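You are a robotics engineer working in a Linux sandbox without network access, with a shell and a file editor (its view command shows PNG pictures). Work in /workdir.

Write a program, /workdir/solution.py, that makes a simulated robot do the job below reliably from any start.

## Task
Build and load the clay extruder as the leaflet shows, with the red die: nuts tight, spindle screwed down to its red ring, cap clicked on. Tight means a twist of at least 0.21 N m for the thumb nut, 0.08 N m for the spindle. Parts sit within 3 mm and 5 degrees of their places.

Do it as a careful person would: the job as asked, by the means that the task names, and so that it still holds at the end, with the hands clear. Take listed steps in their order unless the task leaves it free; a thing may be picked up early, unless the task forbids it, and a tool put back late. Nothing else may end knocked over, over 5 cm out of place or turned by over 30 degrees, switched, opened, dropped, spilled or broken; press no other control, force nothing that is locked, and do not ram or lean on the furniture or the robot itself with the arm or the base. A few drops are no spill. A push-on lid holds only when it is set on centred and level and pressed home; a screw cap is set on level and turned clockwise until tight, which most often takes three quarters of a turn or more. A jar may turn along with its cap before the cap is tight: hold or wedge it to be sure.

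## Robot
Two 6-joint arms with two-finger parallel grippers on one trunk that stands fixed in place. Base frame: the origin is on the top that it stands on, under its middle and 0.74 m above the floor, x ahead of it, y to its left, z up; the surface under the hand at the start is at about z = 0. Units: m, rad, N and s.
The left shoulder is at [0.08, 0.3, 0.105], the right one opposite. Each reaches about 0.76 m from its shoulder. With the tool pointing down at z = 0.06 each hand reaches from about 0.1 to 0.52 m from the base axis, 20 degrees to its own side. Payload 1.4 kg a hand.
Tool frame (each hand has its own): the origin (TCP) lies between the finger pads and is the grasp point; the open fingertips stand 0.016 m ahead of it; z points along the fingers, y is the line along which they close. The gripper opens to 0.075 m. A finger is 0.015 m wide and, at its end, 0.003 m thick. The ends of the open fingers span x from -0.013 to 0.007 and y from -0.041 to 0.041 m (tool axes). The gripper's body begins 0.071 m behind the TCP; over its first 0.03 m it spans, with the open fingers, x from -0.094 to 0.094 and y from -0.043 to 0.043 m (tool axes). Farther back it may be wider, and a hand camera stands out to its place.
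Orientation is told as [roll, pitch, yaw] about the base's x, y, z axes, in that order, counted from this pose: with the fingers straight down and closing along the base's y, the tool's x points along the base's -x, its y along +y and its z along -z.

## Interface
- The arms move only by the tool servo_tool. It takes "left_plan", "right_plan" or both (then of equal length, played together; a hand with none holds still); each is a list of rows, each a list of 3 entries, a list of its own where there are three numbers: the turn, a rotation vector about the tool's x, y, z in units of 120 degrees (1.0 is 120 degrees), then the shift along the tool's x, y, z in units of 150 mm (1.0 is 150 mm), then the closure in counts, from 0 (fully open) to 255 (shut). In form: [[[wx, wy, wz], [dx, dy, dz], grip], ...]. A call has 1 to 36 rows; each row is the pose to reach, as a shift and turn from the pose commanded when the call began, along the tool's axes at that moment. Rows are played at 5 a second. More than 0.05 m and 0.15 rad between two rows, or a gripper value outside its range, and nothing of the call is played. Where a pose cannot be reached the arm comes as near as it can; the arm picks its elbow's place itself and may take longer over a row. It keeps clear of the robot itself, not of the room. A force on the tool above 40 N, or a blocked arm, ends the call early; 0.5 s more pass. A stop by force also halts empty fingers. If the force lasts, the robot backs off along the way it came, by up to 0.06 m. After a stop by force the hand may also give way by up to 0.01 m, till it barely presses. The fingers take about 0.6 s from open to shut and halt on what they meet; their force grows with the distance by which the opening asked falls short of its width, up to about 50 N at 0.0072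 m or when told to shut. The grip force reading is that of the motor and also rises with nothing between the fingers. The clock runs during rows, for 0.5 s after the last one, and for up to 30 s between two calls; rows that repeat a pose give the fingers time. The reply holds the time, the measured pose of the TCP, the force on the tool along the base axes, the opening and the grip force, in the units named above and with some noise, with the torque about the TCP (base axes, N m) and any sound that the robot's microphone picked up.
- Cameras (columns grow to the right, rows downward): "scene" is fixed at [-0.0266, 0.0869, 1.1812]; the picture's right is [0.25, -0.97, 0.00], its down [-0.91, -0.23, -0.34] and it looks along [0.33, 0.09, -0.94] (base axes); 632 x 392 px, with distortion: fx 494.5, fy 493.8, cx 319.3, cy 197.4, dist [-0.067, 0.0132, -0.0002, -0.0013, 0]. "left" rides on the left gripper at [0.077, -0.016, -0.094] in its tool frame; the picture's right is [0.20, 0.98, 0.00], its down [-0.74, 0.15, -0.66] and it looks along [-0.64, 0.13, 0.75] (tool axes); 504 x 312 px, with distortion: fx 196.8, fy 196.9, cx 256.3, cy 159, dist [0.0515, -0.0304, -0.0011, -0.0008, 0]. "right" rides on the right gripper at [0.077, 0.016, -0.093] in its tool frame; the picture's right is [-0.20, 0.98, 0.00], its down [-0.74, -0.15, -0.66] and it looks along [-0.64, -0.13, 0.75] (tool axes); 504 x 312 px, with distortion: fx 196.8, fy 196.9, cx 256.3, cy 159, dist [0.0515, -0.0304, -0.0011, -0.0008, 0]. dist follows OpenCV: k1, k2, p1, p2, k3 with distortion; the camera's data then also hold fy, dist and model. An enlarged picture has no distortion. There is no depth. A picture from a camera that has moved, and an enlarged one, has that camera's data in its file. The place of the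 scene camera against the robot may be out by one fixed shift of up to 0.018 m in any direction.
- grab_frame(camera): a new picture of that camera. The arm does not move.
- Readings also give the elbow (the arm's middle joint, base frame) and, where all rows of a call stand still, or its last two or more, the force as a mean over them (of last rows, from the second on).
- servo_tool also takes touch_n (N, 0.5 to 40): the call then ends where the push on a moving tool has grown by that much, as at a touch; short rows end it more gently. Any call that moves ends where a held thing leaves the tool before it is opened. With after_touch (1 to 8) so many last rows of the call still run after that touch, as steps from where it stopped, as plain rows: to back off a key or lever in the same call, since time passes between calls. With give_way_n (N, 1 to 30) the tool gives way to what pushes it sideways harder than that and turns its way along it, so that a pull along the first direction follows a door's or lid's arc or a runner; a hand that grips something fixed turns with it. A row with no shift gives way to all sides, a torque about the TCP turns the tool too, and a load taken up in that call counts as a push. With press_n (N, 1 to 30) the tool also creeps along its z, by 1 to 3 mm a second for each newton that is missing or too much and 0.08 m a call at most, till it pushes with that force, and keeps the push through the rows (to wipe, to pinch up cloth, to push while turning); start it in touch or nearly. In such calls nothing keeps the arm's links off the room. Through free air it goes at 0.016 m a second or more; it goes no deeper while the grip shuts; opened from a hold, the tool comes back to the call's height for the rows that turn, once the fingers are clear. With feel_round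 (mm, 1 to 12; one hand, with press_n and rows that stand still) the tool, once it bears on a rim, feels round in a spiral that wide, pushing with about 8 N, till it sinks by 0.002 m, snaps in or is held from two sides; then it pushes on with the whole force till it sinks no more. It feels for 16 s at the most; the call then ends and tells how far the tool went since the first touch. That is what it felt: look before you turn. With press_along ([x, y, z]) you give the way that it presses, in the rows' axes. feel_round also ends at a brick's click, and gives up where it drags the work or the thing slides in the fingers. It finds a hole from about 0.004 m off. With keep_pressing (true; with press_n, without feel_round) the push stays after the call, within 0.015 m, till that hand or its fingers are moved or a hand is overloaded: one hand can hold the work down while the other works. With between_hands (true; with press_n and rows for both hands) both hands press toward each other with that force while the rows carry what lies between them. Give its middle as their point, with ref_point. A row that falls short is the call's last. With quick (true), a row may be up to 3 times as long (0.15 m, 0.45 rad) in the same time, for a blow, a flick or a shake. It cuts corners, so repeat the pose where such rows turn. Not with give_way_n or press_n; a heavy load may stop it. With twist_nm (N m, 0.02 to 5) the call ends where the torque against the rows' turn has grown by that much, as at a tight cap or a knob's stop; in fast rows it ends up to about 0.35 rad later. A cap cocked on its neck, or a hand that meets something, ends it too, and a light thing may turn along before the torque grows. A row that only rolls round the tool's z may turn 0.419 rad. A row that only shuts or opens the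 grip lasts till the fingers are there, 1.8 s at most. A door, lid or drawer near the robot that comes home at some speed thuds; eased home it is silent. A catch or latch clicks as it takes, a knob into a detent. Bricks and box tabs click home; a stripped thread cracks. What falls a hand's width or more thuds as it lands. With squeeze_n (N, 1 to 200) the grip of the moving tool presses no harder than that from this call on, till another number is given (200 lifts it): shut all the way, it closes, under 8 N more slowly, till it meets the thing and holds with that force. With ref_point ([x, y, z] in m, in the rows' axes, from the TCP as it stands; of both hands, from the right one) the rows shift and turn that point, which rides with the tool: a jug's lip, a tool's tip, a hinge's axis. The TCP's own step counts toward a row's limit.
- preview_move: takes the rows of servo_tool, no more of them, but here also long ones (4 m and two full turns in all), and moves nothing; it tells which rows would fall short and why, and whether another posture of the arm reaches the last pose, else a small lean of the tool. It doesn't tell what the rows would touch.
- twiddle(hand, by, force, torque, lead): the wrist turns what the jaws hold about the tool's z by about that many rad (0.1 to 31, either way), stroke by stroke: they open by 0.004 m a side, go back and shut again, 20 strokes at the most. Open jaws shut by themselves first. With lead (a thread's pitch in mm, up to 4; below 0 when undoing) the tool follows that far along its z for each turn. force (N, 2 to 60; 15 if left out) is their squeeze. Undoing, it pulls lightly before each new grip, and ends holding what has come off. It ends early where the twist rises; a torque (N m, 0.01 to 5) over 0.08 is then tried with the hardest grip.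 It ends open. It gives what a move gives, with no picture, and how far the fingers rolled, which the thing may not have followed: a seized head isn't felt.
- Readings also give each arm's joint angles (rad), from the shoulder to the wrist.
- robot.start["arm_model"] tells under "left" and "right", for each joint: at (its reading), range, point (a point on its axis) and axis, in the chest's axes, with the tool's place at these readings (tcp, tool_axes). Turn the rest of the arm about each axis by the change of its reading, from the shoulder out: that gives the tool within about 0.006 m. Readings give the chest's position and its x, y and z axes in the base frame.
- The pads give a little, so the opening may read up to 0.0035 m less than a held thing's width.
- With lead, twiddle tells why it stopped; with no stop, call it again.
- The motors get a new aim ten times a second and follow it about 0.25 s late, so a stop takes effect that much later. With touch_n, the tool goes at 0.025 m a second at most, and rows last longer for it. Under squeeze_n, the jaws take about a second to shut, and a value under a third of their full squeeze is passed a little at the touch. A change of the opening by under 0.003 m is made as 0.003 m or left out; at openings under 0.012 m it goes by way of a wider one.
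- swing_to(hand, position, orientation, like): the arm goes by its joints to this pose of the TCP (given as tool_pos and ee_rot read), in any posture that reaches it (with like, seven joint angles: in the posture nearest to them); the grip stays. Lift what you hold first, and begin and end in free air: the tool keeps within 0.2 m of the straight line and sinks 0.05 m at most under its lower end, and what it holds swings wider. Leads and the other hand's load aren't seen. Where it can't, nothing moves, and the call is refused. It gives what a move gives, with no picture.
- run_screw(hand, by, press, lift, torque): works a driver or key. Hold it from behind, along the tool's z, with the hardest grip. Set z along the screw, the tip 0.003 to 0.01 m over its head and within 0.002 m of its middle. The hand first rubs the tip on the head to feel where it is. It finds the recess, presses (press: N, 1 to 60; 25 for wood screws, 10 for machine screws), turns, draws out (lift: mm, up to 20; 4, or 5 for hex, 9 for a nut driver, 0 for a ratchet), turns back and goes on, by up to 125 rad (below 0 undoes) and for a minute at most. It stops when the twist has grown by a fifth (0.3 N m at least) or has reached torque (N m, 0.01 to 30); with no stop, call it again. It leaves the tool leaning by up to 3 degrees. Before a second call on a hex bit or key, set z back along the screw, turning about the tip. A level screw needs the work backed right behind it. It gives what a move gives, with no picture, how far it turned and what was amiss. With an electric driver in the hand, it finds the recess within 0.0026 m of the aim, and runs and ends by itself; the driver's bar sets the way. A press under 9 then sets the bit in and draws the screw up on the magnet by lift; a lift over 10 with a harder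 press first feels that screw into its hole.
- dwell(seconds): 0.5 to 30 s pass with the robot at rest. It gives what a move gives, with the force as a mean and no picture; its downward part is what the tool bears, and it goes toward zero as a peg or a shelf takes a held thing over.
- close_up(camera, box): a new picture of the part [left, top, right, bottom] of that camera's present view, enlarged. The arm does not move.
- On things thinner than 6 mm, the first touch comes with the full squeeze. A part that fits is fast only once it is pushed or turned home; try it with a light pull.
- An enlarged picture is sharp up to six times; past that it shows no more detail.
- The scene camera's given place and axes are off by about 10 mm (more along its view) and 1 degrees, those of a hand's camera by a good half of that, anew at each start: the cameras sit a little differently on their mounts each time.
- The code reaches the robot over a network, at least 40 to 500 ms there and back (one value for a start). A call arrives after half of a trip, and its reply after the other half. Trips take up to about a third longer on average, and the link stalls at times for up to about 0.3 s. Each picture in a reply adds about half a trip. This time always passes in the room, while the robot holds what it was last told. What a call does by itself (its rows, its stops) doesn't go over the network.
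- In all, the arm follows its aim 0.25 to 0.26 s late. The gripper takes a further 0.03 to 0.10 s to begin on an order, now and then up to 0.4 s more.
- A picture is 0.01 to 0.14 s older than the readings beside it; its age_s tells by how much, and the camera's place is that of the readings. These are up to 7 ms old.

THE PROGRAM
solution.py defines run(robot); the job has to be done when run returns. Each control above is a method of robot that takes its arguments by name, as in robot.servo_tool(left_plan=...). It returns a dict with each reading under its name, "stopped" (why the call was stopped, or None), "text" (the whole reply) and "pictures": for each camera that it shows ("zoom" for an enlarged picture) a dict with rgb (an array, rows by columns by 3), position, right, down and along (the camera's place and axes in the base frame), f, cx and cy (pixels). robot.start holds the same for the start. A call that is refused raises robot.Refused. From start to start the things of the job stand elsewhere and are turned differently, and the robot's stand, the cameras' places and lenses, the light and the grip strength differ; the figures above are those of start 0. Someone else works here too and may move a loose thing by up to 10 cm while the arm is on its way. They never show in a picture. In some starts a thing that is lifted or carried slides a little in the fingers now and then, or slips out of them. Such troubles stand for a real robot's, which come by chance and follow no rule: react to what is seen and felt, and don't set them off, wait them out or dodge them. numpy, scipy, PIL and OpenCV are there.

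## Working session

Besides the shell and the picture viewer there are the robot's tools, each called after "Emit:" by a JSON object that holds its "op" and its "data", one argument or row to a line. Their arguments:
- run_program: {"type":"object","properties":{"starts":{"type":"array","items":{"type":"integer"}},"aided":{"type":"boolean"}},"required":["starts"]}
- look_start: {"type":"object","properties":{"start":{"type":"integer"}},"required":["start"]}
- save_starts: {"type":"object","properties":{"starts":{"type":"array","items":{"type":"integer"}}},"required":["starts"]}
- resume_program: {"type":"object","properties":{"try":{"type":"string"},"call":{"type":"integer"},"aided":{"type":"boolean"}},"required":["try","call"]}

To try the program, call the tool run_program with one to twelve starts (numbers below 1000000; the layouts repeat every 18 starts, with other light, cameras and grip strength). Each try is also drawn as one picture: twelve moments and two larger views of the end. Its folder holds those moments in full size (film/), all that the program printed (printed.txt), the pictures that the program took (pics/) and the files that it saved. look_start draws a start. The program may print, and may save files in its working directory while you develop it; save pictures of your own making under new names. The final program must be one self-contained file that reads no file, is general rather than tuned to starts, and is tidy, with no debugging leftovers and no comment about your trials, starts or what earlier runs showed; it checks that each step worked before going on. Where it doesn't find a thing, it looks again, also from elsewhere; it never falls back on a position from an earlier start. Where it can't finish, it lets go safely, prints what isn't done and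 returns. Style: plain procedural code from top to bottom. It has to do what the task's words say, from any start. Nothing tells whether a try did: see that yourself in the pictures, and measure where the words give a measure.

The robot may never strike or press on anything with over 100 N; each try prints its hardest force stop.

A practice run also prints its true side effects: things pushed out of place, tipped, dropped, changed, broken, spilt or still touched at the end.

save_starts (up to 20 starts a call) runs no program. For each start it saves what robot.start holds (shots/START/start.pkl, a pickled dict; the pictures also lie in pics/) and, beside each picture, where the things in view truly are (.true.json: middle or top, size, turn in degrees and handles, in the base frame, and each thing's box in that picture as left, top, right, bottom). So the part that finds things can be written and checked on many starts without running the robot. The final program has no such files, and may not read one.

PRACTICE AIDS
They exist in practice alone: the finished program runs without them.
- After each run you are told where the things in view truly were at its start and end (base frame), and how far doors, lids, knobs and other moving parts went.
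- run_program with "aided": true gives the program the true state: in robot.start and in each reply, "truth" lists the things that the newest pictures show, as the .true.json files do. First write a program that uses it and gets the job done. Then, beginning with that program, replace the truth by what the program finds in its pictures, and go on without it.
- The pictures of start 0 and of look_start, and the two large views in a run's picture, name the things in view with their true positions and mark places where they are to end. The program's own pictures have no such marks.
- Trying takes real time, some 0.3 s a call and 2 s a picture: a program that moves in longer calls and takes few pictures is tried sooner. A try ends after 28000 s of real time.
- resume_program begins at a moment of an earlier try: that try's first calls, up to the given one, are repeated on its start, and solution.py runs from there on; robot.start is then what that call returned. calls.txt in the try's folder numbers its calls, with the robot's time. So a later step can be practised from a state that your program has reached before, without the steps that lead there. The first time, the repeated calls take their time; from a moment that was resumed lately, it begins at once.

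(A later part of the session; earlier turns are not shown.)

```bash
cd /workdir; cat src/6_find.py
```

```text
# ---------------------------------------------------------------- finding things on the table

COUNTS = {'stand': 1, 'leaflet': 1, 'die': 1, 'green die': 1, 'yellow die': 1, 'cap': 1, 'nut': 2, 'crosshead': 1, 'handle': 1,
          'block': 1, 'bag': 1, 'barrel': 1, 'piston': 1, 'slug': 2, 'spindle': 1}
BULKY = ('leaflet', 'bag')
# Further slides and turns from which a fit starts: long sides fit anywhere along them, and a lying part hardly shows its way.
SLIDES = dict.fromkeys(('crosshead', 'handle'), [(slide, 0) for slide in (-.01, .01, -.02, .02, -.03, .03)])
TURNS = dict(dict.fromkeys(TIPPED, [(0, turn) for turn in (-.4, .4, -.8, .8, -1.2, 1.2, 1.6, np.pi)]), spindle=[(0, np.pi)])
SEEN = .22  # the least quality of a measurement that counts
CELL = .0025
GRID = np.stack(np.meshgrid(np.arange(-.06, .8, CELL), np.arange(-1, 1, CELL), indexing='ij'), -1)


def cells_of(places):
    """The grid's indices at these places."""
    return tuple(np.moveaxis(np.clip(((places - GRID[0, 0]) / CELL).astype(int), 0, np.array(GRID.shape[:2]) - 1), -1, 0))


def camera_pose(arm, camera):
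    return arm['scene'] if camera == 'scene' else tool_now(arm) @ mount_of(arm)


def look(arm, camera, points=None, margin=0.):
    """An enlarged view of these points and a margin in metres round them, or the whole view. None if out of sight."""
    lens, pose = arm['lenses'][camera], camera_pose(arm, camera)
    size = np.array(np.shape(lens['rgb'])[1::-1])
    middle, half = size / 2, size / 2
    if points is not None:
        local = apply(inverse(pose), points)
        if local[:, 2].min() < .01:
            return None
        flat = np.clip(local[:, :2] / local[:, 2:], -1.4, 1.4)
        radial = np.polyval([*lens.get('dist', [0, 0])[1::-1], 1], (flat ** 2).sum(1, keepdims=True))
        flat = flat * radial * lens['f'] + [lens['cx'], lens['cy']]
        middle = (flat.min(0) + flat.max(0)) / 2
        if (middle < 0).any() or (middle > size).any():
            return None
        half = size / 2 * np.clip(((np.ptp(flat, axis=0) + 2 * margin * lens['f'] / local[:, 2].mean()) / size).max(), 1 / 6, 1)
        middle = np.clip(middle, half, size - half)
    box = np.r_[middle - half, middle + half].round().astype(int).tolist()
    return make_view(arm['robot'].close_up(camera=camera, box=box)['pictures']['zoom'], pose)


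def likelihood(tints, colour):
    """How much these tints, counted from the table's, speak for a colour, 0 to 1."""
    table = np.exp(-.5 * ((tints / [.05, .06, .12]) ** 2).sum(-1))
    if colour == 'table':
        return table / (table + .1)
    expected = TINTS[colour] - TINTS['table']
    chroma, lightness = .04 + .17 * norm(expected[:2]), .15 if colour in ('steel', 'mirror', 'brass') else .075
    own = np.exp(-.5 * (((tints - expected) / [chroma, chroma, lightness]) ** 2).sum(-1))
    return own / (own + table + .1)


def table_tint(tints):
    """The table's tint in this light, from tints of which many are the table's."""
    strange = norm((tints - TINTS['table']) * [1, 1, .3], axis=1)
    return np.median(tints[strange <= np.median(strange)], 0)


def on_grid(view, image, height):
    """An image of this view laid on the grid at this height, and the cells that it reaches."""
    flat = pixels(view, np.dstack([GRID, np.full(GRID.shape[:2], height)]))
    return sample(image, np.clip(flat, -1, 9999)), ((flat > 0) & (flat < view['size'] - 1)).all(-1)


def changed_cells(first, view):
    """The cells near which the scene camera's view differs from its first one."""
    difference = view['tint'] - first['tint']
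    difference, seen = on_grid(view, cv2.blur(norm(difference - np.median(difference, (0, 1)), axis=-1), (5, 5)), .015)
    return cv2.dilate(np.uint8(seen & (difference > .06)), np.ones((9, 9))) > 0


def plan_view(view, height):
    """The view's tints laid on the grid at this height, counted from the table's; far off where nothing is seen."""
    tints, seen = on_grid(view, view['tint'], height)
    table = seen & (abs(GRID - [.3, 0]) < [.25, .85]).all(-1)
    return np.where(seen[..., None], tints - table_tint(tints[table]) if table.any() else 9, 9)


def footprint(kind, pose):
    """The colours that a thing shows from above, cell by cell, and the height at which it shows most."""
    reach = int(norm(apply(pose, corners(SHAPES[kind]))[:, :2], axis=1).max() / CELL) + 6
    cells = np.stack(np.meshgrid(*[np.arange(-reach, reach + 1)] * 2, indexing='ij'), -1)
    above = dict(pose=shift(z=10) @ spin(0, np.pi), f=10 / CELL, centre=np.zeros(2))
    depth, colour = first_hit(above, cells.reshape(-1, 2) * [1, -1], [(SHAPES[kind], pose)])
    return colour.reshape(cells.shape[:2]), 10 - np.median(depth[np.isfinite(depth)])


def candidates(view, kind, count, allowed, ground):
    """The likeliest poses of a kind of thing in the allowed cells: by its colours from above, with table or ground round it."""
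    lying = LYING.get(kind, np.eye(4))
    colours, height = footprint(kind, lying)
    tints = plan_view(view, height)
    body = (colours != 'table').astype(np.uint8)
    masks = {name: colours == name for name in set(colours.ravel()) if (colours == name).sum() > 8}
    masks['table'] = cv2.dilate(body, np.ones((11, 11))) - cv2.dilate(body, np.ones((5, 5)))
    chances = {name: np.float32(likelihood(tints, name)) for name in masks}
    chances['table'] = np.maximum(chances['table'], ground * (1 - np.max(list(chances.values()), 0)))
    yaws, scores = np.arange(0, SYMMETRY.get(kind, .1), np.radians(10)), []
    for yaw in yaws:
        turn = cv2.getRotationMatrix2D((len(body) // 2,) * 2, np.degrees(yaw), 1)
        sums = {name: cv2.filter2D(chances[name], -1, cv2.warpAffine(np.float32(mask), turn, body.shape),
                                   borderType=cv2.BORDER_CONSTANT) for name, mask in masks.items()}
        scores.append(sums.pop('table') / masks['table'].sum() * sum(sums.values()) / body.sum())
    best, found = np.max(scores, 0) * allowed, []
    while len(found) < count and best.max() > .12:
        cell = np.unravel_index(best.argmax(), best.shape)
        found.append(shift(*GRID[cell]) @ spin(2, yaws[np.argmax([score[cell] for score in scores])]) @ lying)
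        best[norm(GRID - GRID[cell], axis=-1) < .025] = 0
    return found


def agreement(view, solids, pose, others=()):
    """How well a body's colours at this pose match the view, 0 to 1; NaN if it is mostly hidden."""
    flat = pixels(view, apply(pose, corners(solids)))
    room = .3 * np.ptp(flat, axis=0).max()
    low, high = np.maximum(flat.min(0) - room, 0), np.minimum(flat.max(0) + room, view['size'] - 1)
    spots = np.stack(np.meshgrid(*np.linspace(low, high, 40).T), -1).reshape(-1, 2)
    (depth, colour), (hiding, _) = first_hit(view, spots, [(solids, pose)]), first_hit(view, spots, others)
    own, table = (colour != 'table') & (depth < hiding), np.isinf(depth) & np.isinf(hiding)
    inside = ((flat > 0) & (flat < view['size'])).all(1).mean()
    if (depth < hiding).sum() * inside < .45 * np.isfinite(depth).sum() or min(own.sum(), table.sum()) < 10:
        return np.nan
    tints = sample(view['tint'], spots[None])[0]
    tints = tints - table_tint(tints[table])
    return sum(likelihood(tints[own & (colour == name)], name).sum() for name in set(colour[own])) / own.sum()


def bodies(things, but=None):
    return [(SHAPES[thing['kind']], thing['pose']) for thing in things if thing is not but]


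def in_view(arm, camera, but=None):
    """The bodies that may hide a thing from this camera or stand behind it."""
    known = bodies([thing for thing in arm['things'] if thing['kind'] not in BULKY], but)
    if camera != 'scene':
        return known + [(hand_shape(reading(arm, 'finger_gap')), tool_now(arm))]
    for side in [dict(arm, hand=hand, foot=foot_of(hand)) for hand in ('left', 'right')]:
        known += zip([*LINKS, hand_shape(reading(side, 'finger_gap'))], side['foot'] @ np.array(links(motors(side))))
    return known


def slot_along_y(view, pose):
    """The die's pose, turned so that its y axis runs along the oval slot, whose rim shows as an edge."""
    angles, shifts = np.arange(40) * np.pi / 20, np.arange(-3, 4) * .0004
    rims = [((.0043 + out) * np.cos(a), (.0136 + out) * np.sin(a), .016) for out in (-.0004, .0004) for a in angles]
    places, yaws, scores = np.array([pose @ shift(x, y) for x in shifts for y in shifts]), np.radians(np.arange(-90, 90)), []
    for yaw in yaws:
        inside, outside = np.split(np.log(sample(view['smooth'], pixels(view, placed(places @ spin(2, yaw), rims))) + 10), 2, 1)
        scores.append(np.minimum(norm(inside - outside, axis=-1), .25).mean(1).max())
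    return pose @ spin(2, yaws[gaussian_filter1d(scores, 1.5, mode='wrap').argmax()])


def on_table(view, kind, pose, low=0., high=0.):
    """The pose made level and moved along the line of sight until the thing rests on a top between these heights."""
    lying, eye = LYING.get(kind, np.eye(4)), view['pose'][:3, 3]
    foot = pose @ inverse(lying)
    place = eye + (foot[:3, 3] - eye) * (eye[2] - np.clip(foot[2, 3], low, high)) / (eye[2] - foot[2, 3])
    return shift(*place) @ spin(2, heading(foot)) @ lying


def measure(arm, camera, kind, guess, doubt, listed=None, give=0.):
    """Fits a thing within doubt of the guess. Returns its pose and the quality: 0 to 1, or NaN if it is hidden.

    It is taken to rest on the table, whose height may be out by the give, unless it has fallen against another thing
    and fits clearly better raised or tilted.
    """
    shape, others, thing = SHAPES[kind], in_view(arm, camera, listed), dict(kind=kind, pose=guess)
    view = look(arm, camera, apply(guess, corners(shape)), doubt + .008)
    if view is None:
        return guess, np.nan
    fallen = upright(kind) in arm['fallen']
    mirroring = kind == 'tipped barrel'  # its flank takes on the colours round it, so any edge counts, but most must fit
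    view['lenient'] = float(mirroring)

    def fitted(start, height, tilt):
        spread = [doubt + .002, doubt + .002, height, tilt, tilt, .15 if kind in SYMMETRY else 1e-3]
        found = fit(view, shape, start, spread, others, search=doubt)
        found = fit(view, shape, found['pose'], spread, others, search=.003)
        if listed or kind == 'bag' or fallen and arm['changed'][cells_of(middle_of(thing)[:2])]:
            found = fit(dict(view, lenient=.6), shape, found['pose'], spread, others)
        score = found['score'] ** (1 + mirroring) * min(1, found['count'] / 25)
        return found['pose'], score * agreement(view, shape, found['pose'], others)

    fits, further = [], SLIDES.get(kind, []) + TURNS.get(kind, []) * (doubt >= .01)
    for slide, turn in [(0, 0)] + [(0, -.1), (0, .1)] * (kind in SYMMETRY) + further:
        start = nudged(on_table(view, kind, guess, -give, give) @ shift(slide), np.r_[0, 0, 0, 0, 0, turn], middle_of(thing))
        pose, quality = fitted(start, .015 if camera == 'scene' else .004, .01)
        fits.append((on_table(view, kind, pose, -give, give), quality))
        if not quality < .55:
            break
    neighbours = [other for other in arm['things'] if other is not listed]
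    if fallen and (covered([thing]) & covered(neighbours)).any():
        for start in [guess] + [on_table(view, kind, guess, top, top) for top in (.006, .016, .033, .05)]:
            pose, quality = fitted(start, .008, .2)
            if apply(pose, corners(shape))[:, 2].min() > -.004 and quality > SEEN + .15:
                fits.append((pose, quality - .15))
    pose, quality = max(fits, key=lambda found: np.nan_to_num(found[1], nan=SEEN))
    return slot_along_y(view, pose) if kind == 'die' else pose, quality


def covered(things):
    """The cells of the grid that these things cover."""
    taken = np.zeros(GRID.shape[:2], np.uint8)
    for solids, pose in bodies(things):
        cells = (apply(pose, corners(solids))[:, :2] - GRID[0, 0]) / CELL
        cv2.fillConvexPoly(taken, cv2.convexHull(np.int32(cells[:, ::-1])), 1)
    return taken > 0


def within_reach(arm, kind):
    """The cells, beside the robot's feet and mast, that are near enough to the shoulder on the stand's side to matter."""
    sides = [np.sign(thing['pose'][1, 3]) for thing in arm['things'] if thing['kind'] == 'stand'] or [-1, 1]
    near = np.min([norm(GRID - [.06, .3 * side], axis=-1) for side in sides], 0) < (.76 if kind in BULKY else .66)
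    return near & (abs(abs(GRID) - [.06, .3]) > [.04, .1]).any(-1) & (norm(GRID, axis=-1) > .055)


def find_leaflet(view, allowed):
    """Finds the leaning leaflet by its foot: an edge as long as its width, with white behind it and none before."""
    white = np.float32(likelihood(plan_view(view, 0), 'white') > .4)
    cells, yaws, scores = np.mgrid[-120:121, -120:121] * CELL, np.radians(np.arange(-30, 31, 2)), []
    for yaw in yaws:
        behind, along = np.tensordot(spin(2, -yaw)[:2, :2], cells, 1)
        edge = np.sign(behind) * (abs(behind) < .02) * np.where(abs(along) < .212, 1, -(abs(along) < .29).astype(int))
        face = (abs(behind - .11) < .03) & (abs(along) < .12)
        template = np.float32(edge * CELL ** 2 / (.02 * .424) + .5 * face / face.sum())
        scores.append(cv2.filter2D(white, -1, template) * allowed * (abs(GRID[..., 0] - .5) < .2))
    turn, *cell = np.unravel_index(np.argmax(scores), np.shape(scores))
    pose = shift(*GRID[tuple(cell)]) @ spin(2, yaws[turn]) @ spin(1, np.radians(35))
    return [dict(kind='leaflet', pose=pose)] if np.max(scores) > .9 else []


def bare_table(arm, view):
    """Points of the table that this view shows with nothing near them but the parts, which are kept track of."""
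    parts = cv2.dilate(np.uint8(covered([thing for thing in arm['things'] if thing['kind'] in GRIPS])), np.ones((17, 17)))
    bare = cv2.blur(np.float32(parts | (likelihood(plan_view(view, 0), 'table') > .5)), (28, 28))[::8, ::8] > .93
    return np.c_[GRID[::8, ::8][bare], np.zeros(bare.sum())]


def missing(arm):
    kinds = [upright(thing['kind']) for thing in arm['things']]
    return {kind: count - kinds.count(kind) for kind, count in COUNTS.items() if kinds.count(kind) < count}


def list_found(arm, thing):
    """Lists a thing in place of a doubted one. If it lies where that was missed, it is only hard to see there."""
    kind = upright(thing['kind'])
    arm['things'].append(thing)
    away = [norm((other['pose'] - thing['pose'])[:2, 3]) if upright(other['kind']) == kind else np.inf
            for other in arm['doubted']]
    thing['faint'] = min(away, default=np.inf) < .012
    arm['doubted'] = [other for other, distance in zip(arm['doubted'], away)
                      if np.isinf(distance) or (kind in missing(arm) and distance > .03)]


def black_patches(view):
    """The cells of black patches that are too large to be the handle: the robot itself and the gaps round the table."""
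    _, patches, sizes, _ = cv2.connectedComponentsWithStats(np.uint8(likelihood(plan_view(view, .018), 'black') > .5))
    return (patches > 0) & (sizes[patches, cv2.CC_STAT_AREA] * CELL ** 2 > .008)


def pick_out(arm, camera, view, kind, count):
    """Lists up to so many things of a kind that this view shows.

    A fallen one may lie on its side or on another thing. It is less likely where nothing is known to have changed, and
    where the fingers have found nothing.
    """
    cover, likely, found = covered(arm['things']), np.ones(GRID.shape[:2]), []
    ways = [(kind, ~cover, False)]
    if kind in arm['fallen']:
        likely[~arm['changed']] = arm['fallen'][kind]
        for place in arm['missed']:
            likely[norm(GRID - place, axis=-1) < .02] *= .65
        ways += [(tipped, ~cover, False) for tipped in TIPPED if upright(tipped) == kind] + [(kind, cover, cover)]
    if kind == 'handle':
        likely[black_patches(view)] *= .5 * (kind in arm['fallen'])
    for way, cells, ground in ways:
        fits = []
        for guess in candidates(view, way, count + 3, likely * (cells & within_reach(arm, kind)), ground):
            fits.append(measure(arm, camera, way, guess, .03 if way in ('stand', 'bag', 'tipped barrel') else .01))
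            if sum(quality > .45 for _, quality in fits) >= count:
                break
        fits = [(pose, quality * likely[cells_of(middle_of(dict(kind=way, pose=pose))[:2])]) for pose, quality in fits]
        found += [(quality - .1 * (way in TIPPED), dict(kind=way, pose=pose)) for pose, quality in fits if quality > SEEN]
    for _, thing in sorted(found, key=lambda item: -item[0]):
        apart = all(distance_to(solids, pose, middle_of(thing)) > .003 for solids, pose in bodies(arm['things']))
        if apart and kind in missing(arm):
            list_found(arm, thing)


def scan(arm, camera):
    """Adds to the list of things those that are missing from it and that this camera shows now."""
    view = look(arm, camera)
    if camera == 'scene':
        arm['changed'] = arm['changed'] | changed_cells(arm.setdefault('first view', view), view)
    for kind, count in missing(arm).items():
        if kind != 'leaflet':
            pick_out(arm, camera, view, kind, count)
        elif camera == 'scene':
            arm['things'] += find_leaflet(view, within_reach(arm, kind))
    if camera == 'scene':
        arm['bare'] = np.vstack([arm['bare'], bare_table(arm, view)])
```

```bash
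cd /workdir; cat src/C_job.py; ls runs/085_start2; cat runs/085_start2/log.txt | cut -c1-200 | head -60
```

```text
# ---------------------------------------------------------------- the job

def get_ready(robot):
    """Swings both arms out of the scene camera's way, finds the things and returns the arm nearest to the stand."""
    arms = [new_arm(robot, hand) for hand in ('left', 'right')]
    survey = dict(arms[0])
    for arm in arms:
        rise(arm, .18)
    for where in ('behind', 'aside', 'ahead'):
        for arm in arms:
            follow(arm, divide(motors(arm), parked(arm, where)))
        survey['reply'] = arms[1]['reply']
        scan(survey, 'scene')
        if not set(missing(survey)) - {'bag', 'block', 'green die', 'yellow die'}:
            break
    for arm in arms:
        if 'stand' in missing(survey):
            follow(arm, divide(motors(arm), parked(arm, 'stooped')))
            pick_out(dict(arm, things=survey['things']), arm['hand'], look(arm, arm['hand']), 'stand', 1)
    stands = [thing for thing in survey['things'] if thing['kind'] == 'stand']
    if not stands:
        raise Setback('the stand is not to be seen')
    stands[0]['pose'] = shift(*stands[0]['pose'][:3, 3]) @ spin(2, wrapped(heading(stands[0]['pose']), np.pi))
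    arms.sort(key=lambda arm: norm(arm['foot'][:2, 3] - stands[0]['pose'][:2, 3]))
    follow(arms[1], divide(motors(arms[1]), parked(arms[1], 'behind')))
    arms[0].update({name: survey[name] for name in ('things', 'bare', 'first view')}, stand=stands[0])
    return arms[0]


def take_stock(arm):
    """Finds the parts that the scene camera has missed, while the stand is still bare."""
    for kind in FREE:
        search(arm, kind, COUNTS[kind])


def confirm(arm, thing, seat, tolerance=.005):
    """Checks by sight that a listed part is at its seat, if need be from a second place.

    The arm's sag is least known in its reach ahead, so the whole stand is moved part of the way to where the part is seen.
    """
    kind = thing['kind']
    for again in (False, True):
        if again:
            point_camera(arm, apply(seat, [0, 0, height_of(kind)]), .06, .13)
        found = inspect(arm, thing, seat)
        above = found['pose'][2, 3] - seat[2, 3]
        if found['score'] > .65 and -.006 < above < tolerance and found['pose'][2, 2] > np.cos(.09):
            thing['pose'], ahead = seat, np.clip(found['pose'][0, 3] - seat[0, 3], -.004, .004)
            for other in arm['things']:
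                if other.get('seated') or other is arm['stand']:
                    other['pose'] = shift(.35 * ahead) @ other['pose']
            return
    if thing is not arm['thread']:
        forget(arm, thing)
    elif found['score'] > .65:
        thing['pose'][2, 3] = thing['end'] + above
    raise Setback(f'the {kind} is not seen at its seat')


def insert(arm, kind, height, guide):
    """Takes a part and lowers it along the stand's middle to this height. Returns its seat and the tool's pose there."""
    seat = stand_of(arm) @ shift(z=height)
    seat = seat @ spin(2, take(arm, kind, seat))
    goal = bring(arm, seat, guide)
    lower(arm, goal)
    return seat, goal


def seat_die(arm):
    seat, _ = insert(arm, 'die', .052, arm['stand'])
    leave(arm)
    confirm(arm, list_seated(arm, 'die', seat), seat)


def seat_barrel(arm):
    seat, _ = insert(arm, 'barrel', .062, arm['stand'])
    leave(arm)
    confirm(arm, list_seated(arm, 'barrel', seat), seat)


def bore_lightness(arm):
    """How light the barrel's mouth looks against its rim."""
    rings = [apply(stand_of(arm), [(r * np.cos(a), r * np.sin(a), .147) for a in ALL_ROUND]) for r in (.019, .026)]
    view = look(arm, arm['hand'], rings[1], .01) or look(arm, arm['hand'])
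    bore, rim = np.median(sample(view['smooth'], pixels(view, np.array(rings))).mean(-1), 1)
    return bore / rim


def load_slug(arm):
    insert(arm, 'slug', .134, arm['stand'])
    leave(arm)
    if bore_lightness(arm) > .8:
        raise Setback('the slug has not gone down the barrel')
    list_seated(arm, 'slug', stand_of(arm) @ shift(z=.068 + .03 * len(seated(arm, 'slug'))))


def centre_slugs(arm):
    """The slugs come to rest anywhere in the bore; moved to and fro within its play, the barrel nudges them to the middle."""
    barrel, gap = seated(arm, 'barrel')[0], .066
    goal = stand_of(arm) @ shift(z=.062) @ grip_pose('barrel', 0, np.radians(40))
    set_gap(arm, gap)
    travel(arm, joints_for(arm, leaned(arm, shift(z=.03) @ goal)))
    plumb(arm, goal, .03, 0)
    settle(arm, goal)
    set_gap(arm, 0, squeeze_n=GRIPS['barrel'][3])
    middle = tool_now(arm)
    for way in (.0034, 0), (0, .004):
        for share in (-1, 1, -.5, 0):
            settle(arm, shift(*np.multiply(way, share)) @ middle, .0005 + .0013 * abs(share), 3)
    set_gap(arm, gap)
    rise(arm, .02)
    found = inspect(arm, barrel, barrel['pose'])
    if found['score'] > .65 and found['pose'][2, 2] < np.cos(.06):
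        raise Setback('the barrel stands cocked')


def seat_piston(arm):
    seat, _ = insert(arm, 'piston', .128, arm['stand'])
    leave(arm)
    if bore_lightness(arm) < .8:
        raise Setback('the piston is not level with the mouth of the barrel')
    list_seated(arm, 'piston', seat)


def seat_crosshead(arm):
    """The wrist cannot hold it level that high, so it is started on the studs with a lean and slides down when let go."""
    stand = stand_of(arm)
    yaw = take(arm, 'crosshead', stand @ shift(z=.19) @ spin(1, -.22) @ spin(2, np.pi / 2))
    held = arm['held']['pose']
    tool = leaned(arm, stand @ shift(z=.199) @ spin(2, np.pi / 2 + yaw) @ inverse(held), held[:3, 3])
    lower(arm, bring(arm, shift(z=-FREE['crosshead'][0]) @ tool @ held, arm['stand']))
    leave(arm)
    seat = stand @ shift(z=.167) @ spin(2, np.pi / 2)
    confirm(arm, list_seated(arm, 'crosshead', seat), seat, .008)


def screw_in(arm, kind, seat):
    """Screws a part of this kind down to the seat; one that is already on its thread is gripped again there."""
    if not arm['thread']:
        start_thread(arm, kind, seat, seated(arm, 'crosshead')[0] if kind == 'spindle' else None)
    screw_down(arm, arm['thread'])


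def fasten_nut(arm):
    first = all(nut is arm['thread'] for nut in seated(arm, 'nut'))
    seat = stand_of(arm) @ shift(0, POST if first else -POST, .181)
    screw_in(arm, 'nut', seat)
    leave(arm)
    confirm(arm, arm['thread'], seat, .003)
    arm['thread'] = None


def ring_height(arm):
    """How far above the crosshead the spindle's red ring ends."""
    crosshead = seated(arm, 'crosshead')[0]
    top = apply(crosshead['pose'], [0, 0, .014])
    top = top + seen_shift(arm, crosshead, top)
    view = look(arm, arm['hand'], [top], .025) or look(arm, arm['hand'])
    facing, heights = (view['pose'][:3, 3] - top) * [1, 1, 0], np.arange(-.004, .022, .00025)
    tints = sample(view['tint'], pixels(view, top + .006 * facing / norm(facing) + heights[:, None] * [0, 0, 1])[None])[0]
    return heights[tints[:, 0] > TINTS['red'][0] / 2].max(initial=-np.inf)


def fasten_spindle(arm):
    seat = stand_of(arm) @ shift(z=.1655)
    screw_in(arm, 'spindle', seat)
    ring = ring_height(arm)
    if not -.002 < ring < .0068:
        arm['thread']['pose'][2, 3] = arm['thread']['end'] + max(ring - .0025, 0)
        raise Setback('the red ring of the spindle is not at the crosshead')
    leave(arm)
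    arm['thread'] = None


def seat_handle(arm):
    seat, _ = insert(arm, 'handle', .2385, seated(arm, 'crosshead')[0])
    leave(arm)
    confirm(arm, list_seated(arm, 'handle', seat), seat)


def square_handle(arm):
    """Turns the handle in line with the crosshead: the open fingertips push its wings until both touch."""
    handle, square = seated(arm, 'handle')[0], stand_of(arm) @ shift(z=.2385) @ spin(2, np.pi / 2)
    fingertips = spin(1, -.63) @ DOWNWARD @ shift(.006, 0, -.016)
    back, near, touch = [stand_of(arm) @ shift(x, 0, .2435) @ fingertips for x in (-.06, -.02, -.0045)]
    travel(arm, joints_for(arm, back))
    set_gap(arm, .055)
    settle(arm, back, .0015)
    glide(arm, near, .004)
    glide(arm, touch, .002)
    settle(arm, touch, tries=2)
    glide(arm, near)
    glide(arm, shift(z=.02) @ back)
    found, handle['pose'] = inspect(arm, handle, square), square
    if found['score'] < .5 or abs(wrapped(heading(found['pose']) - heading(square), np.pi)) > .07:
        raise Setback('the handle is not in line with the crosshead')


def click_cap(arm):
    seat, goal = insert(arm, 'cap', .258, seated(arm, 'crosshead')[0])
    arm['heard'] = ''
    for push in (8, 13, 18, 24, 30, 34):
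        follow(arm, aims_for(arm, [goal]), push=push)
        if 'snap' in arm['heard'] or 'click' in arm['heard']:
            break
    else:
        follow(arm, aims_for(arm, [goal]), push=-5)
        if tool_now(arm)[2, 3] > goal[2, 3] + .005:
            raise Setback('the cap does not click on')
    glide(arm, goal)
    leave(arm)
    confirm(arm, list_seated(arm, 'cap', seat), shift(z=-.001) @ seat)


def recover(arm):
    """Frees the hand after a setback, and looks where a part that it has lost may have fallen."""
    held = arm['held']
    if held and arm['thread']:
        leave(arm)
    elif held and is_holding(arm):
        if norm((tool_now(arm) - stand_of(arm))[:2, 3]) < .08:
            rise(arm, FREE[held['kind']][1])
        put_aside(arm)
    elif held:
        arm['held'] = None
        arm['fallen'][upright(held['kind'])] = .6
        arm['changed'] = norm(GRID - tool_now(arm)[:2, 3], axis=-1) < .08
        call(arm, 'dwell', seconds=2)
        overlook(arm, tool_now(arm)[:3, 3])


def attempt(arm, step, tries=8):
    """Carries out a step, again after each setback. Returns whether it worked."""
    arm['barred'], arm['missed'] = [], []
    for number in range(tries):
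        try:
            if number:
                recover(arm)
            step(arm)
            return True
        except (Setback, ValueError) as setback:  # the second is a fit or a plan without a solution
            print(f'Setback: {setback}.')
    return False


STEPS = (('the red die', seat_die), ('the barrel', seat_barrel), ('the first slug', load_slug),
         ('the second slug', load_slug), ('the centring of the slugs', centre_slugs), ('the piston', seat_piston),
         ('the crosshead', seat_crosshead), ('the first nut', fasten_nut), ('the second nut', fasten_nut),
         ('the spindle', fasten_spindle), ('the handle', seat_handle), ('the turn of the handle', square_handle),
         ('the cap', click_cap))


def stand_back(arm):
    recover(arm)
    travel(arm, parked(arm, 'aside'))


def open_hand(arm):
    set_gap(arm, .075)


def run(robot):
    try:
        arm = get_ready(robot)
    except Setback as setback:
        print(f'Nothing is done: {setback}.')
        return
    undone = [name for name, _ in STEPS]
    if attempt(arm, calibrate):
        attempt(arm, take_stock, 1)
        for name, step in STEPS:
            if attempt(arm, step):
                undone.remove(name)
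            elif step not in (centre_slugs, square_handle):
                break
    if not attempt(arm, stand_back, 2):
        attempt(arm, open_hand, 1)
    print('Not done: ' + ', '.join(undone) + '.' if undone else 'The extruder is built and loaded.')
calls.txt
checks.txt
film
film.png
fit_000_die.png
fit_001_die.png
fit_002_die.png
fit_003_guide.png
fit_004_in_die.png
fit_005_check_barre_04.png
fit_006_check_slug_01.png
fit_007_barrel.png
fit_008_barrel.png
fit_009_barrel.png
fit_010_guide.png
fit_011_in_barrel.png
log.txt
moves.pkl
pics
printed.txt
solution.py
state_01.pkl
state_02.pkl
state_03.pkl
state_04.pkl
state_05.pkl
stand by hand left [('leaflet', [558.0, 488.0, 0.0]), ('green die', [262.0, 596.0, 0.0]), ('yellow die', [247.0, 416.0, 0.0]), ('cap', [326.0, -65.0, 0.0]), ('nut', [378.0, -72.0, 0.0]), ('nut', [481.
# calibrate 62.5
# take_stock 166.6
# seat_die 166.6
  held 202 die gap 44.3 fit 0.92/152 [-1.7  0.2 14.4] lean -11.0 side -0.8 yaw 0 [([0.124, 0.47, 0.032], 78.0, 0)]
  grasp 179 die True lean 10 [129.8 474.    1.4] at 0 yaw -0  gap 44.3
  held 214 die gap 44.3 fit 0.92/143 [-1.7  0.3 14.4] lean -11.0 side -0.8 yaw -1 [([0.364, 0.299, 0.169], 90.0, 17)]
  held 217 die gap 44.3 fit 0.90/150 [-1.4  0.  13.6] lean -10.1 side -1.3 yaw 0 [([0.36, 0.3, 0.07], 91.0, 1)]
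  guide stand [-0.4  0.6  0.2] 0.73/222
  lower die n=1 sight [-0.4  0.   0.7] [ 0.  -0.3  5.3] >-2 [-0.4 -0.1  0.7  0.1  0.2 -0.1] [3.6 0.  1.7]
  inspect die [-0.8  1.1  1.6  0.8  0.1 -0. ] 0.99/142 [([0.36, 0.3, 0.06], 90.0, 0)]
# seat_barrel 240.3
  not seen barrel FORGOTTEN
  not seen slug FORGOTTEN
  held 271 barrel gap 55.4 fit 0.78/124 [-2.2  0.  14.5] lean 28.6 side 0.4 yaw 30 [([0.462, 0.354, 0.064], -131.0, 0)]
  grasp 255 barrel True lean 28 [467.4 357.2   0. ] at -1 yaw -30  gap 55.4
  held 279 barrel gap 55.4 fit 0.89/197 [-1.5  0.1 13.1] lean 28.3 side -0.2 yaw 0 [([0.359, 0.3, 0.134], -100.0, 0)]
  held 282 barrel gap 55.4 fit 0.86/198 [-1.5  0.1 13.1] lean 28.4 side -0.3 yaw 0 [([0.36, 0.299, 0.117], -100.0, 0)]
  guide stand [ 0.6 -0.   0.4] 0.66/128
  lower barrel n=1 sight [ 0.3 -0.4 -0.3] [ 0.4 -0.1  9.7] >4 [-0.4 -0.6  4.4] >-2 [ 0.4 -0.3 -0.3  0.   0.2 -0.2] [ 1.1 -0.3 -0.5]
  inspect barrel [-0.1  0.2 -0.7  0.3  0.3  0. ] 0.83/167 [([0.36, 0.3, 0.105], -100.0, 0)]
# stand_back 296.9
The extruder is built and loaded.
```

```bash
cd /workdir; cat src/8_calibrate.py; cat src/9_grasp.py
```

```text
# ---------------------------------------------------------------- calibrating the arm on the stand

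TYPICAL, SPREAD = [np.concatenate([entry[i] for entry in ERRORS.values()]).astype(float) for i in (0, 1)]
STAND_MIDDLE = np.array([0, 0, .06])
STAND_MARKS = np.array([(x, y, z, 1) for y in (-POST, POST) for x, z in ((-.05, 0), (.05, 0), (0, .05), (0, .17))])


def with_errors(arm, vector):
    cuts = np.cumsum([len(value) for value, _ in ERRORS.values()])[:-1]
    return dict(arm, errors=dict(zip(ERRORS, np.split(vector, cuts))))


def stand_seen(arm, first, angles, ways):
    """Where the hand camera has the stand, first taken to be at that pose, for rows of motor angles."""
    x, y, yaw = arm['errors']['stand']
    return inverse(tool_at(arm, true_joints(arm, angles, ways)) @ mount_of(arm)) @ first @ shift(x, y) @ spin(2, yaw)


def differences(poses, others):
    return np.concatenate([(poses - others)[..., :3, :] @ np.append(STAND_MIDDLE, 1), rotvec(poses @ inverse(others))], -1)


def next_viewpoint(arm, first, estimate, doubt, margin):
    """Of many clear poses that show the stand, the joint angles that tell most about the errors."""
    dice, count = arm['dice'], 4000
    towards = np.arctan2(*(stand_of(arm)[:2, 3] - arm['foot'][:2, 3])[::-1])
    cameras = (shift(*apply(stand_of(arm), [0, 0, .08])) @ spin(2, towards + dice.uniform(-1.4, 1.4, count))
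               @ spin(1, np.pi / 2 + dice.uniform(.2, 1.2, count)) @ spin(2, -np.pi / 2 + dice.uniform(-1, 1, count)))
    cameras[:, :3, 3] -= cameras[:, :3, 2] * dice.uniform(.2, .38, (count, 1))
    cameras = cameras @ spin(0, dice.uniform(-.5, -.2, count)) @ spin(1, dice.uniform(-.4, .4, count))
    marks = inverse(cameras) @ stand_of(arm) @ STAND_MARKS.T
    above_fingers = (abs(marks[:, :2] / marks[:, 2:3] + [[0], [.42]]) < [[1.1], [.33]]).all(1)
    cameras = cameras[above_fingers.mean(1) > .6]
    options = joints_for(arm, cameras @ inverse(mount_of(arm)))
    options = options[leeway(arm, options) > .12][:250]
    options = options[clearance(arm, options, tool_balls(arm, .075), in_the_way(arm), floor=.06) > margin]
    if not len(options):
        raise Setback('there is no clear view of the stand')
    angles, changes = motors_for(arm, options), np.eye(len(estimate) + 1, len(estimate), -1) * 1e-5
    seen = np.array([stand_seen(with_errors(arm, estimate + change), first, angles, 0) for change in changes])
    slopes = differences(seen[1:], seen[0]).transpose(1, 2, 0) / 1e-5 / np.array([.001] * 3 + [.003] * 3)[:, None]
    gain = np.linalg.slogdet(np.eye(6) + slopes @ doubt @ slopes.transpose(0, 2, 1))[1]
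    best = np.argmax(gain - .5 * norm(options - joints_now(arm), axis=1))
    return options[best], np.sqrt(np.diag(slopes[best] @ doubt @ slopes[best].T)[:3].max()) / 1000


def sight_stand(arm, doubt):
    """The stand as the hand camera shows it now, or None."""
    guess, shape = stand_of(arm), SHAPES['stand']
    view = look(arm, arm['hand'], apply(guess, corners(shape)), doubt + .01)
    if view is None:
        return None
    others, pivot = in_view(arm, arm['hand'], arm['stand']), apply(guess, STAND_MIDDLE)
    along = (pivot - view['pose'][:3, 3]) / norm(pivot - view['pose'][:3, 3])
    fits = []
    for depth in np.array([0, -.4, .4, -.8, .8]) * doubt:
        found = fit(view, shape, shift(*along * depth) @ guess, [doubt] * 3 + [2 * doubt] * 3, others[-1:], doubt)
        found = fit(view, shape, found['pose'], [.02] * 3 + [.06] * 3, others[-1:], .003)
        fits.append(fit(view, shape, found['pose'], [.02] * 3 + [.06] * 3, others, pivot=apply(found['pose'], STAND_MIDDLE)))
        if fits[-1]['score'] > .75:
            break
    best = max(fits, key=lambda found: found['score'])
    if best['score'] < .62 or best['count'] < 80:
        return None
    whiten = np.linalg.cholesky(inverse(inverse(best['weight']) + np.diag(np.square([.0004] * 3 + [.0015] * 3)))).T
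    return dict(angles=motors(arm), way=arm['way'], camera=view['pose'], pose=best['pose'], whiten=whiten)


def sight_fingers(arm):
    """The TCP in the hand camera's frame, by the outline of the fingertips, or None."""
    tool, shape = tool_now(arm), hand_shape(reading(arm, 'finger_gap'))[1:]
    view = look(arm, arm['hand'], apply(tool, [(0, -.06, 0), (0, .06, 0)]))
    found = fit(view, shape, tool, [.008] * 3 + [.003] * 3, search=.012, pivot=tool[:3, 3])
    found = fit(dict(view, lenient=.6), shape, found['pose'], [.004] * 3 + [.003] * 3, pivot=found['pose'][:3, 3])
    return apply(inverse(view['pose']), found['pose'][:3, 3]) if found['score'] > .85 else None


def stand_of(arm):
    return arm['stand']['pose']


def calibrate(arm, wanted=14):
    """Estimates the arm's errors and the stand's pose from views of it and of the fingertips; the scene's things move along."""
    first, estimate, doubt, sights, tips = stand_of(arm), TYPICAL, np.diag(SPREAD ** 2), [], []

    def misfit(vector):
        batch = {key: np.array([sight[key] for sight in sights]) for key in sights[0]}
        model = with_errors(arm, vector)
        expected = batch['camera'] @ stand_seen(model, first, batch['angles'], batch['way'])
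        miss = (batch['whiten'] @ differences(expected, batch['pose'])[..., None])[..., 0]
        reach = (inverse(mount_of(model))[:3, 3] - np.median(tips, 0)) / [.0003, .0004, .0006] if tips else []
        return np.r_[(miss / (1 + (miss ** 2).sum(1, keepdims=True) / 20) ** .25).ravel(), reach, (vector - TYPICAL) / SPREAD]

    for _ in range(2 * wanted):
        margin = .07 if len(sights) < 2 else .04
        joints, unsure = next_viewpoint(arm, first, estimate, doubt, margin)
        travel(arm, joints, margin)
        call(arm, 'dwell', seconds=.5)
        sight, tip = sight_stand(arm, min(2 * unsure + .005, .07)), sight_fingers(arm)
        if tip is not None:
            tips.append(tip)
        if sight:
            sights.append(sight)
            solved = least_squares(misfit, estimate, x_scale=SPREAD, max_nfev=30)
            estimate, doubt = solved.x, inverse(solved.jac.T @ solved.jac)
            arm['errors'] = with_errors(arm, estimate)['errors']
            x, y, yaw = arm['errors']['stand']
            correction = first @ shift(x, y) @ spin(2, yaw) @ inverse(stand_of(arm))
            arm['scene'], arm['bare'] = correction @ arm['scene'], apply(correction, arm['bare'])
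            for thing in arm['things']:
                thing['pose'] = correction @ thing['pose']
        if len(sights) == wanted:
            return
    if len(sights) < wanted / 2:
        raise Setback('the hand camera does not show the stand well')
# ---------------------------------------------------------------- choosing how to hold a part

# width between the fingers, height of the contact and of the fingertips (mm); squeeze (N); leans that suit the seat (degrees)
GRIPS = dict(die=(45, 12.8, 9.3, 45, (-14, -12, -10)), barrel=(57, 80, 75, 45, range(4, 33, 4)),
             slug=(42, 24, 18, 4, range(0, 37, 4)), piston=(22, 27, 21, 30, range(0, 37, 4)),
             crosshead=(32, 7, 1.5, 45, range(-28, 29, 4)), nut=(30, 11, 4, 40, range(30, 43, 4)),
             spindle=(28, 65, 55, 45, range(44, 61, 4)),
             handle=(28, 12.5, 7.5, 40, range(32, 53, 4)), cap=(22, 10, 4, 40, range(28, 49, 4)))
GRIPS.update({'tipped barrel': (57, 48, 38, 45), 'tipped slug': (42, 17, 7, 4), 'tipped piston': (22, 27, 17, 30),
              'tipped nut': (30, 11, 3, 40), 'tipped cap': (22, 10, 3, 40)})
# Flat faces by which a lying part can be drawn out of a tight place: width, height, the fingertips' distance from the axis (mm)
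FACES = {'spindle': (14, 65, 5.5), 'tipped slug': (30, 15, -5), 'tipped nut': (16, 8, -5), 'tipped cap': (17, 8.5, -4)}
ALL_ROUND, BOTH_WAYS = np.radians(np.arange(-180, 180, 15)), np.array([0, np.pi])
# The directions in which the fingers may close on a part, on the table and at its seat, where they are not free.
TABLE_YAWS = dict(dict.fromkeys(TIPPED, np.add.outer(BOTH_WAYS, np.radians([0, -14, 14, -28, 28])).ravel()),
                  spindle=np.add.outer(BOTH_WAYS, np.radians([0, -8, 8, -16, 16])).ravel(),
                  die=BOTH_WAYS, crosshead=BOTH_WAYS, handle=BOTH_WAYS)
SEAT_YAWS = dict(die=BOTH_WAYS, barrel=BOTH_WAYS, crosshead=BOTH_WAYS, handle=np.radians([-46, 46]))
# How far above its seat a part is still free, and how far above it the straight way down begins.
FREE = dict(die=(.007, .11), barrel=(.009, .03), slug=(.016, .031), piston=(.022, .034), crosshead=(.009, .012),
            nut=(.011, .022), spindle=(.008, .019), handle=(.032, .04), cap=(.012, .02))
ROOM = .012


def grip_pose(kind, yaw, lean):
    """The tool's pose on a part, in the part's frame, for one yaw or an array of them."""
    _, contact, tip = np.array(GRIPS[kind][:3]) / 1000
    overlap = contact - tip if kind in LYING else (contact - tip - .006 * abs(np.sin(lean))) / np.cos(lean)
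    return shift(z=contact) @ spin(2, yaw) @ spin(1, -lean) @ DOWNWARD @ shift(z=overlap - .016)


def open_gap(kind):
    """The gap for going down over a part; at the die the fingertips are to land on the flange."""
    return GRIPS[kind][0] / 1000 + (.007 if kind == 'die' else .016)


def hover_back(kind):
    """How far back along its axis the tool stands to look at a part before it takes it."""
    return .026 + (height_of(kind) - GRIPS[kind][2] / 1000 if kind not in LYING else .026)


def ease(arm, paths, gap, obstacles):
    """For paths of tool poses, how much room they leave in the worst place, up to ROOM; joint limits count too."""
    joints = joints_for(arm, paths)
    score = np.minimum(leeway(arm, joints).min(1) * .1 - .003, ROOM)
    reached = score > 0
    if reached.any():
        room = clearance(arm, joints[reached].reshape(-1, 6), tool_balls(arm, gap), obstacles, floor=-.008)
        score[reached] = np.minimum(score[reached], room.reshape(reached.sum(), -1).min(1))
    return score


def pick_ease(arm, kind, tools, obstacles):
    """The ease of taking a part with the tool at each of these poses."""
    back = hover_back(kind)
    paths = np.stack([tools @ shift(z=-back), tools @ shift(z=-back / 2), tools, shift(z=.028) @ tools], 1)
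    score = ease(arm, paths, open_gap(kind), obstacles) - .001 * abs(np.nan_to_num(joints_for(arm, tools)[:, 4:])).sum(1)
    return np.where(leeway(arm, joints_for(arm, paths)).min(1) > .03, score, -1)


def best_pick(arm, thing, lean):
    """The easiest yaw at which to take a thing with this lean, after its ease."""
    kind = thing['kind']
    yaws = TABLE_YAWS.get(kind, ALL_ROUND)
    score = pick_ease(arm, kind, thing['pose'] @ grip_pose(kind, yaws, lean), in_the_way(arm, thing))
    score -= .01 * abs(wrapped(yaws, np.pi)) * (kind in LYING)
    return score.max(), yaws[score.argmax()]


def best_seat(arm, thing, seat, lean):
    """The easiest yaw at which to bring a thing to its seat with this lean, after its ease."""
    kind, obstacles = thing['kind'], in_the_way(arm, thing)
    yaws = SEAT_YAWS.get(kind, ALL_ROUND)
    tools = seat @ grip_pose(kind, yaws, lean)
    paths = np.stack([shift(z=FREE[kind][0]) @ tools, shift(z=.004) @ tools], 1)
    score = ease(arm, paths, GRIPS[kind][0] / 1000 - .006, obstacles)
    score -= .002 * abs(np.nan_to_num(joints_for(arm, tools)[:, 4:])).sum(1)
    return score.max(), yaws[score.argmax()]


def choose_grip(arm, thing, seat):
    """The lean and yaw for taking a thing, and the yaw at its seat, that suit both places best. None if none does."""
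    choices, leans = [], np.radians(GRIPS[thing['kind']][4])
    seats = [best_seat(arm, thing, seat, lean) for lean in leans]
    for lean, (giving, seat_yaw) in zip(leans, seats):
        taking, yaw = best_pick(arm, thing, lean)
        if taking > .002 and giving >= min(0, max(seats)[0]):
            choices.append((min(taking, giving) + .3 * max(taking, giving) - .004 * abs(lean), lean, yaw, seat_yaw))
    return max(choices)[1:] if choices else None


def free_spots(arm, kind, but=None):
    """Poses on bare table, clear of the other things, at which a part may be laid down."""
    reach = norm(arm['bare'][:, :2] - arm['foot'][:2, 3], axis=1)
    spots, lying = arm['bare'][(reach > .15) & (reach < .46) & (arm['bare'][:, 0] > .04)], LYING.get(kind, np.eye(4))
    bare = np.zeros(GRID.shape[:2], np.uint8)
    bare[cells_of(arm['bare'][:, :2])] = 1
    room = cv2.distanceTransform(cv2.dilate(bare, np.ones((11, 11))), cv2.DIST_L2, 3)[cells_of(spots[:, :2])] * CELL + .03
    room = np.min([room] + [distance_to(solids, pose, spots + [0, 0, .003]) for solids, pose in in_the_way(arm, but)], 0)
    room -= norm(apply(lying, corners(SHAPES[kind]))[:, :2], axis=1).max()
    spots = spots[room > min(.03, np.sort(room)[-10:].min() - 1e-6)]
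    return np.array([shift(*spot) @ spin(2, yaw) @ lying for spot in arm['dice'].permutation(spots)[:40]
                     for yaw in ALL_ROUND[::2]])


def either_end_up(kind):
    """The turns that leave a part as it is: a tipped barrel or slug may be stood on either end."""
    flip = shift(z=height_of(kind)) @ spin(1, np.pi)
    return [np.eye(4), flip] if kind in ('tipped barrel', 'tipped slug') else [np.eye(4)]


def leaning_grips(kind, leans):
    """Tool poses on a part, with these leans in degrees either way, and by how much each is less good than a plain one."""
    places = [(0, TABLE_YAWS.get(kind, ALL_ROUND) if kind != 'die' else ALL_ROUND)]
    if kind == 'crosshead':
        places += [(x, BOTH_WAYS) for x in (-.036, -.018, .018, .036)]
    elif kind == 'handle':
        places += [(0, BOTH_WAYS + skew) for skew in (-.5, -.25, .25, .5)]
        places += [(x, BOTH_WAYS + skew) for x in (-.052, .052) for skew in (-.35, 0, .35)]
    leans = np.radians(np.union1d(leans, np.negative(leans)))
    return [(flip @ shift(x) @ grip, .04 * abs(x) + .002 * abs(wrapped(yaw, np.pi)) * (kind in SYMMETRY)) for x, yaws in places
            for lean in leans for yaw, grip in zip(yaws, grip_pose(kind, yaws, lean)) for flip in either_end_up(kind)]


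def face_grips(kind):
    """Tool poses on the flat faces of a lying part, and by how much each is less good than a plain one."""
    _, middle, short = np.array(FACES[kind]) / 1000
    return [(shift(z=middle) @ spin(1, tilt) @ spin(2, lean) @ spin(1, np.pi / 2) @ spin(2, yaw) @ shift(z=-.016 - short), .008)
            for tilt in (0, .14) for lean in np.radians(np.arange(-54, 55, 9)) for yaw in BOTH_WAYS + np.pi / 2]


def best_move(arm, thing, grips, spots, onward, count):
    """The ease, grip and spot of the best move of a thing, of so many grips; onward is the ease of going on from each spot."""
    kind, obstacles, choices = thing['kind'], in_the_way(arm, thing), []
    grips, costs = map(np.array, zip(*grips))
    taking = pick_ease(arm, kind, thing['pose'] @ grips, obstacles)
    for i in np.argsort(costs - taking)[:count:count // 6]:
        laying = pick_ease(arm, kind, spots @ grips[i], obstacles)
        spot = np.minimum(laying, onward).argmax()
        worse, better = sorted([taking[i], np.minimum(laying, onward)[spot]])
        choices.append((worse + .3 * better - costs[i], min(taking[i], laying[spot]), i, spot))
    _, room, i, spot = max(choices)
    return room, grips[i], spots[spot]


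def choose_standing(arm, thing):
    """The ease, grip and spot for standing a tipped part up."""
    kind = thing['kind']
    spots = np.vstack([free_spots(arm, upright(kind), thing) @ flip for flip in either_end_up(kind)])
    return best_move(arm, thing, leaning_grips(kind, range(34, 59, 4)), spots, ROOM, 11)


def choose_detour(arm, thing, seat=None):
    """The ease, grip and spot for moving a thing as it lies; with a seat, to where it can be taken for that."""
    kind, obstacles = thing['kind'], in_the_way(arm, thing)
    spots, onward = free_spots(arm, kind, thing), ROOM
    grips = leaning_grips(kind, range(46, 119, 6) if kind in LYING else range(0, 67, 6))
    if seat is not None:
        leans = [(ROOM, lean) for lean in (-.8, .8)] if kind in TIPPED else sorted(
            ((best_seat(arm, thing, seat, lean)[0], lean) for lean in np.radians(GRIPS[kind][4])), reverse=True)[:6:2]
        onward = np.max([np.minimum(giving + .004, pick_ease(arm, kind, spots @ grip_pose(kind, yaw, lean), obstacles))
                         for giving, lean in leans for yaw in BOTH_WAYS], 0)
    return best_move(arm, thing, grips + (face_grips(kind) if kind in FACES else []), spots, onward, 12)


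def choose_move(arm, thing, seat):
    """What to move, with which grip and where to, for a thing that cannot go straight to its seat: itself or a neighbour."""
    moves = [choose_standing(arm, thing)] if thing['kind'] in TIPPED else []
    if not moves or moves[0][0] < .004:
        moves.append(choose_detour(arm, thing, seat))
    room, grip, spot = max(moves, key=lambda move: move[0] + .002 * (move is moves[0]))
    if room < .003:
        neighbours = [(distance_to(SHAPES[other['kind']], other['pose'], middle_of(thing)), i, other)
                      for i, other in enumerate(loose(arm)) if other['kind'] in GRIPS and other is not thing]
        for _, _, other in sorted(neighbour for neighbour in neighbours if neighbour[0] < .08):
            aside = choose_detour(arm, other)
            if aside[0] > room + .002:
                return other, *aside[1:]
    if room < -.003:
        raise Setback(f'the {thing["kind"]} lies where the fingers cannot take it')
    return thing, grip, spot
```

```bash
cd /workdir; head -1 runs/085_start2/log.txt | cut -c1-1500; grep -n "def search" -A45 src/A_handle.py; grep -n "def overlook" -B2 -A32 src/A_handle.py
```

```text
stand by hand left [('leaflet', [558.0, 488.0, 0.0]), ('green die', [262.0, 596.0, 0.0]), ('yellow die', [247.0, 416.0, 0.0]), ('cap', [326.0, -65.0, 0.0]), ('nut', [378.0, -72.0, 0.0]), ('nut', [481.0, 113.0, 0.0]), ('crosshead', [181.0, 68.0, 0.0]), ('block', [407.0, 81.0, 0.0]), ('bag', [459.0, 835.0, 0.0]), ('barrel', [452.0, 334.0, 0.0]), ('piston', [383.0, 425.0, 0.0]), ('slug', [417.0, 522.0, 0.0]), ('slug', [466.0, 176.0, 0.0]), ('spindle', [482.0, 47.0, 6.0]), ('die', [116.0, 462.0, 0.0]), ('stand', [346.0, 301.0, 0.0])]
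74:def search(arm, kind, count=1):
75-    """A loose part of this kind, once so many are listed: found by the scene camera, else by the hand camera."""
76-    def lacking():
77-        return len(loose(arm, kind)) < count
78-
79-    if lacking():
80-        scan(arm, arm['hand'])
81-    for where in ('behind', 'out', 'ahead'):
82-        if lacking():
83-            travel(arm, parked(arm, where))
84-            scan(arm, 'scene')
85-    for reach, angles in ((.36, (0, .6, -.6, 1.2, -1.2)), (.2, (-1, 0, 1)), (.55, (.9, .45, 0, -.45, -.9))):
86-        for angle in angles:
87-            if lacking():
88-                overlook(arm, apply(arm['foot'] @ spin(2, angle), [reach, 0, 0]) + arm['dice'].uniform(-.04, .04, 3))
89-    if lacking():
90-        arm['fallen'][kind], arm['missed'] = 1., []
91-        raise Setback(f'the {kind} is not to be found')
92-    return loose(arm, kind)[0]
93-
94-
95-def is_holding(arm):
96-    """Whether the fingers' gap suits the held part; the handle is narrower at its knobs."""
97-    kind = arm['held']['kind']
98-    width = (FACES if kind in FACES and abs(arm['held']['pose'][1, 2]) > .7 else GRIPS)[kind][0] / 1000
99-    return -.006 - .008 * (kind == 'handle') < reading(arm, 'finger_gap') - width < .003
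100-
101-
102-def measure_held(arm):
103-    """Measures how the part sits between the fingers."""
104-    held, tool = arm['held'], tool_now(arm)
105-    if not is_holding(arm):
106-        raise Setback(f'the {held["kind"]} is no longer between the fingers')
107-    shape, guess = SHAPES[held['kind']], tool @ held['pose']
108-    view = look(arm, arm['hand'], apply(guess, corners(shape)), .008)
109-    axes = np.kron(np.eye(2), tool[:3, :3])
110-    spread = axes @ np.diag(np.square([.003, .001, .003, .015, .04 if held['kind'] in LYING else .08, .015])) @ axes.T
111-    others, pivot, fits = in_view(arm, arm['hand']), apply(tool, [0, 0, .011]), []
112-    slips = [(0, sunk, swung) for swung in (0, -.15, .15, -.3, .3) for sunk in (0, .005, .01)]
113-    for slide, sunk, swung in slips + [(slide, 0, 0) for slide, _ in SLIDES.get(held['kind'], [])]:
114-        start = nudged(guess @ shift(slide), np.r_[0, 0, -sunk, swung * tool[:3, 1]], pivot)
115-        found = fit(view, shape, start, spread, others, .006, pivot)
116-        fits.append(fit(dict(view, lenient=.6), shape, found['pose'], spread, others, pivot=pivot))
117-        if fits[-1]['score'] > .75:
118-            break
119-    found = max(fits, key=lambda found: found['score'] + .08 * (found is fits[0]))
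51-
52-
53:def overlook(arm, point):
54-    """Looks at a place on the table from well above everything, and checks what lies round it."""
55-    if any(point_camera(arm, np.r_[point[:2], .03], *distances) for distances in ((.11, .2), (.05, .11))):
56-        for thing in loose(arm):
57-            if norm((middle_of(thing) - point)[:2]) < .16:
58-                check(arm, thing, .012)
59-        scan(arm, arm['hand'])
60-
61-
62-def check(arm, thing, doubt, give=0.):
63-    """Measures a loose thing anew, and doubts it if it is plainly not there. Returns whether its place can be relied on."""
64-    pose, quality = measure(arm, arm['hand'], thing['kind'], thing['pose'], doubt, thing, give)
65-    if quality > SEEN:
66-        thing['pose'] = pose
67-    elif thing.get('faint') and not quality < SEEN / 5:
68-        return True
69-    elif quality <= SEEN:
70-        doubt_place(arm, thing)
71-    return quality > SEEN
72-
73-
74-def search(arm, kind, count=1):
75-    """A loose part of this kind, once so many are listed: found by the scene camera, else by the hand camera."""
76-    def lacking():
77-        return len(loose(arm, kind)) < count
78-
79-    if lacking():
80-        scan(arm, arm['hand'])
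81-    for where in ('behind', 'out', 'ahead'):
82-        if lacking():
83-            travel(arm, parked(arm, where))
84-            scan(arm, 'scene')
85-    for reach, angles in ((.36, (0, .6, -.6, 1.2, -1.2)), (.2, (-1, 0, 1)), (.55, (.9, .45, 0, -.45, -.9))):
```

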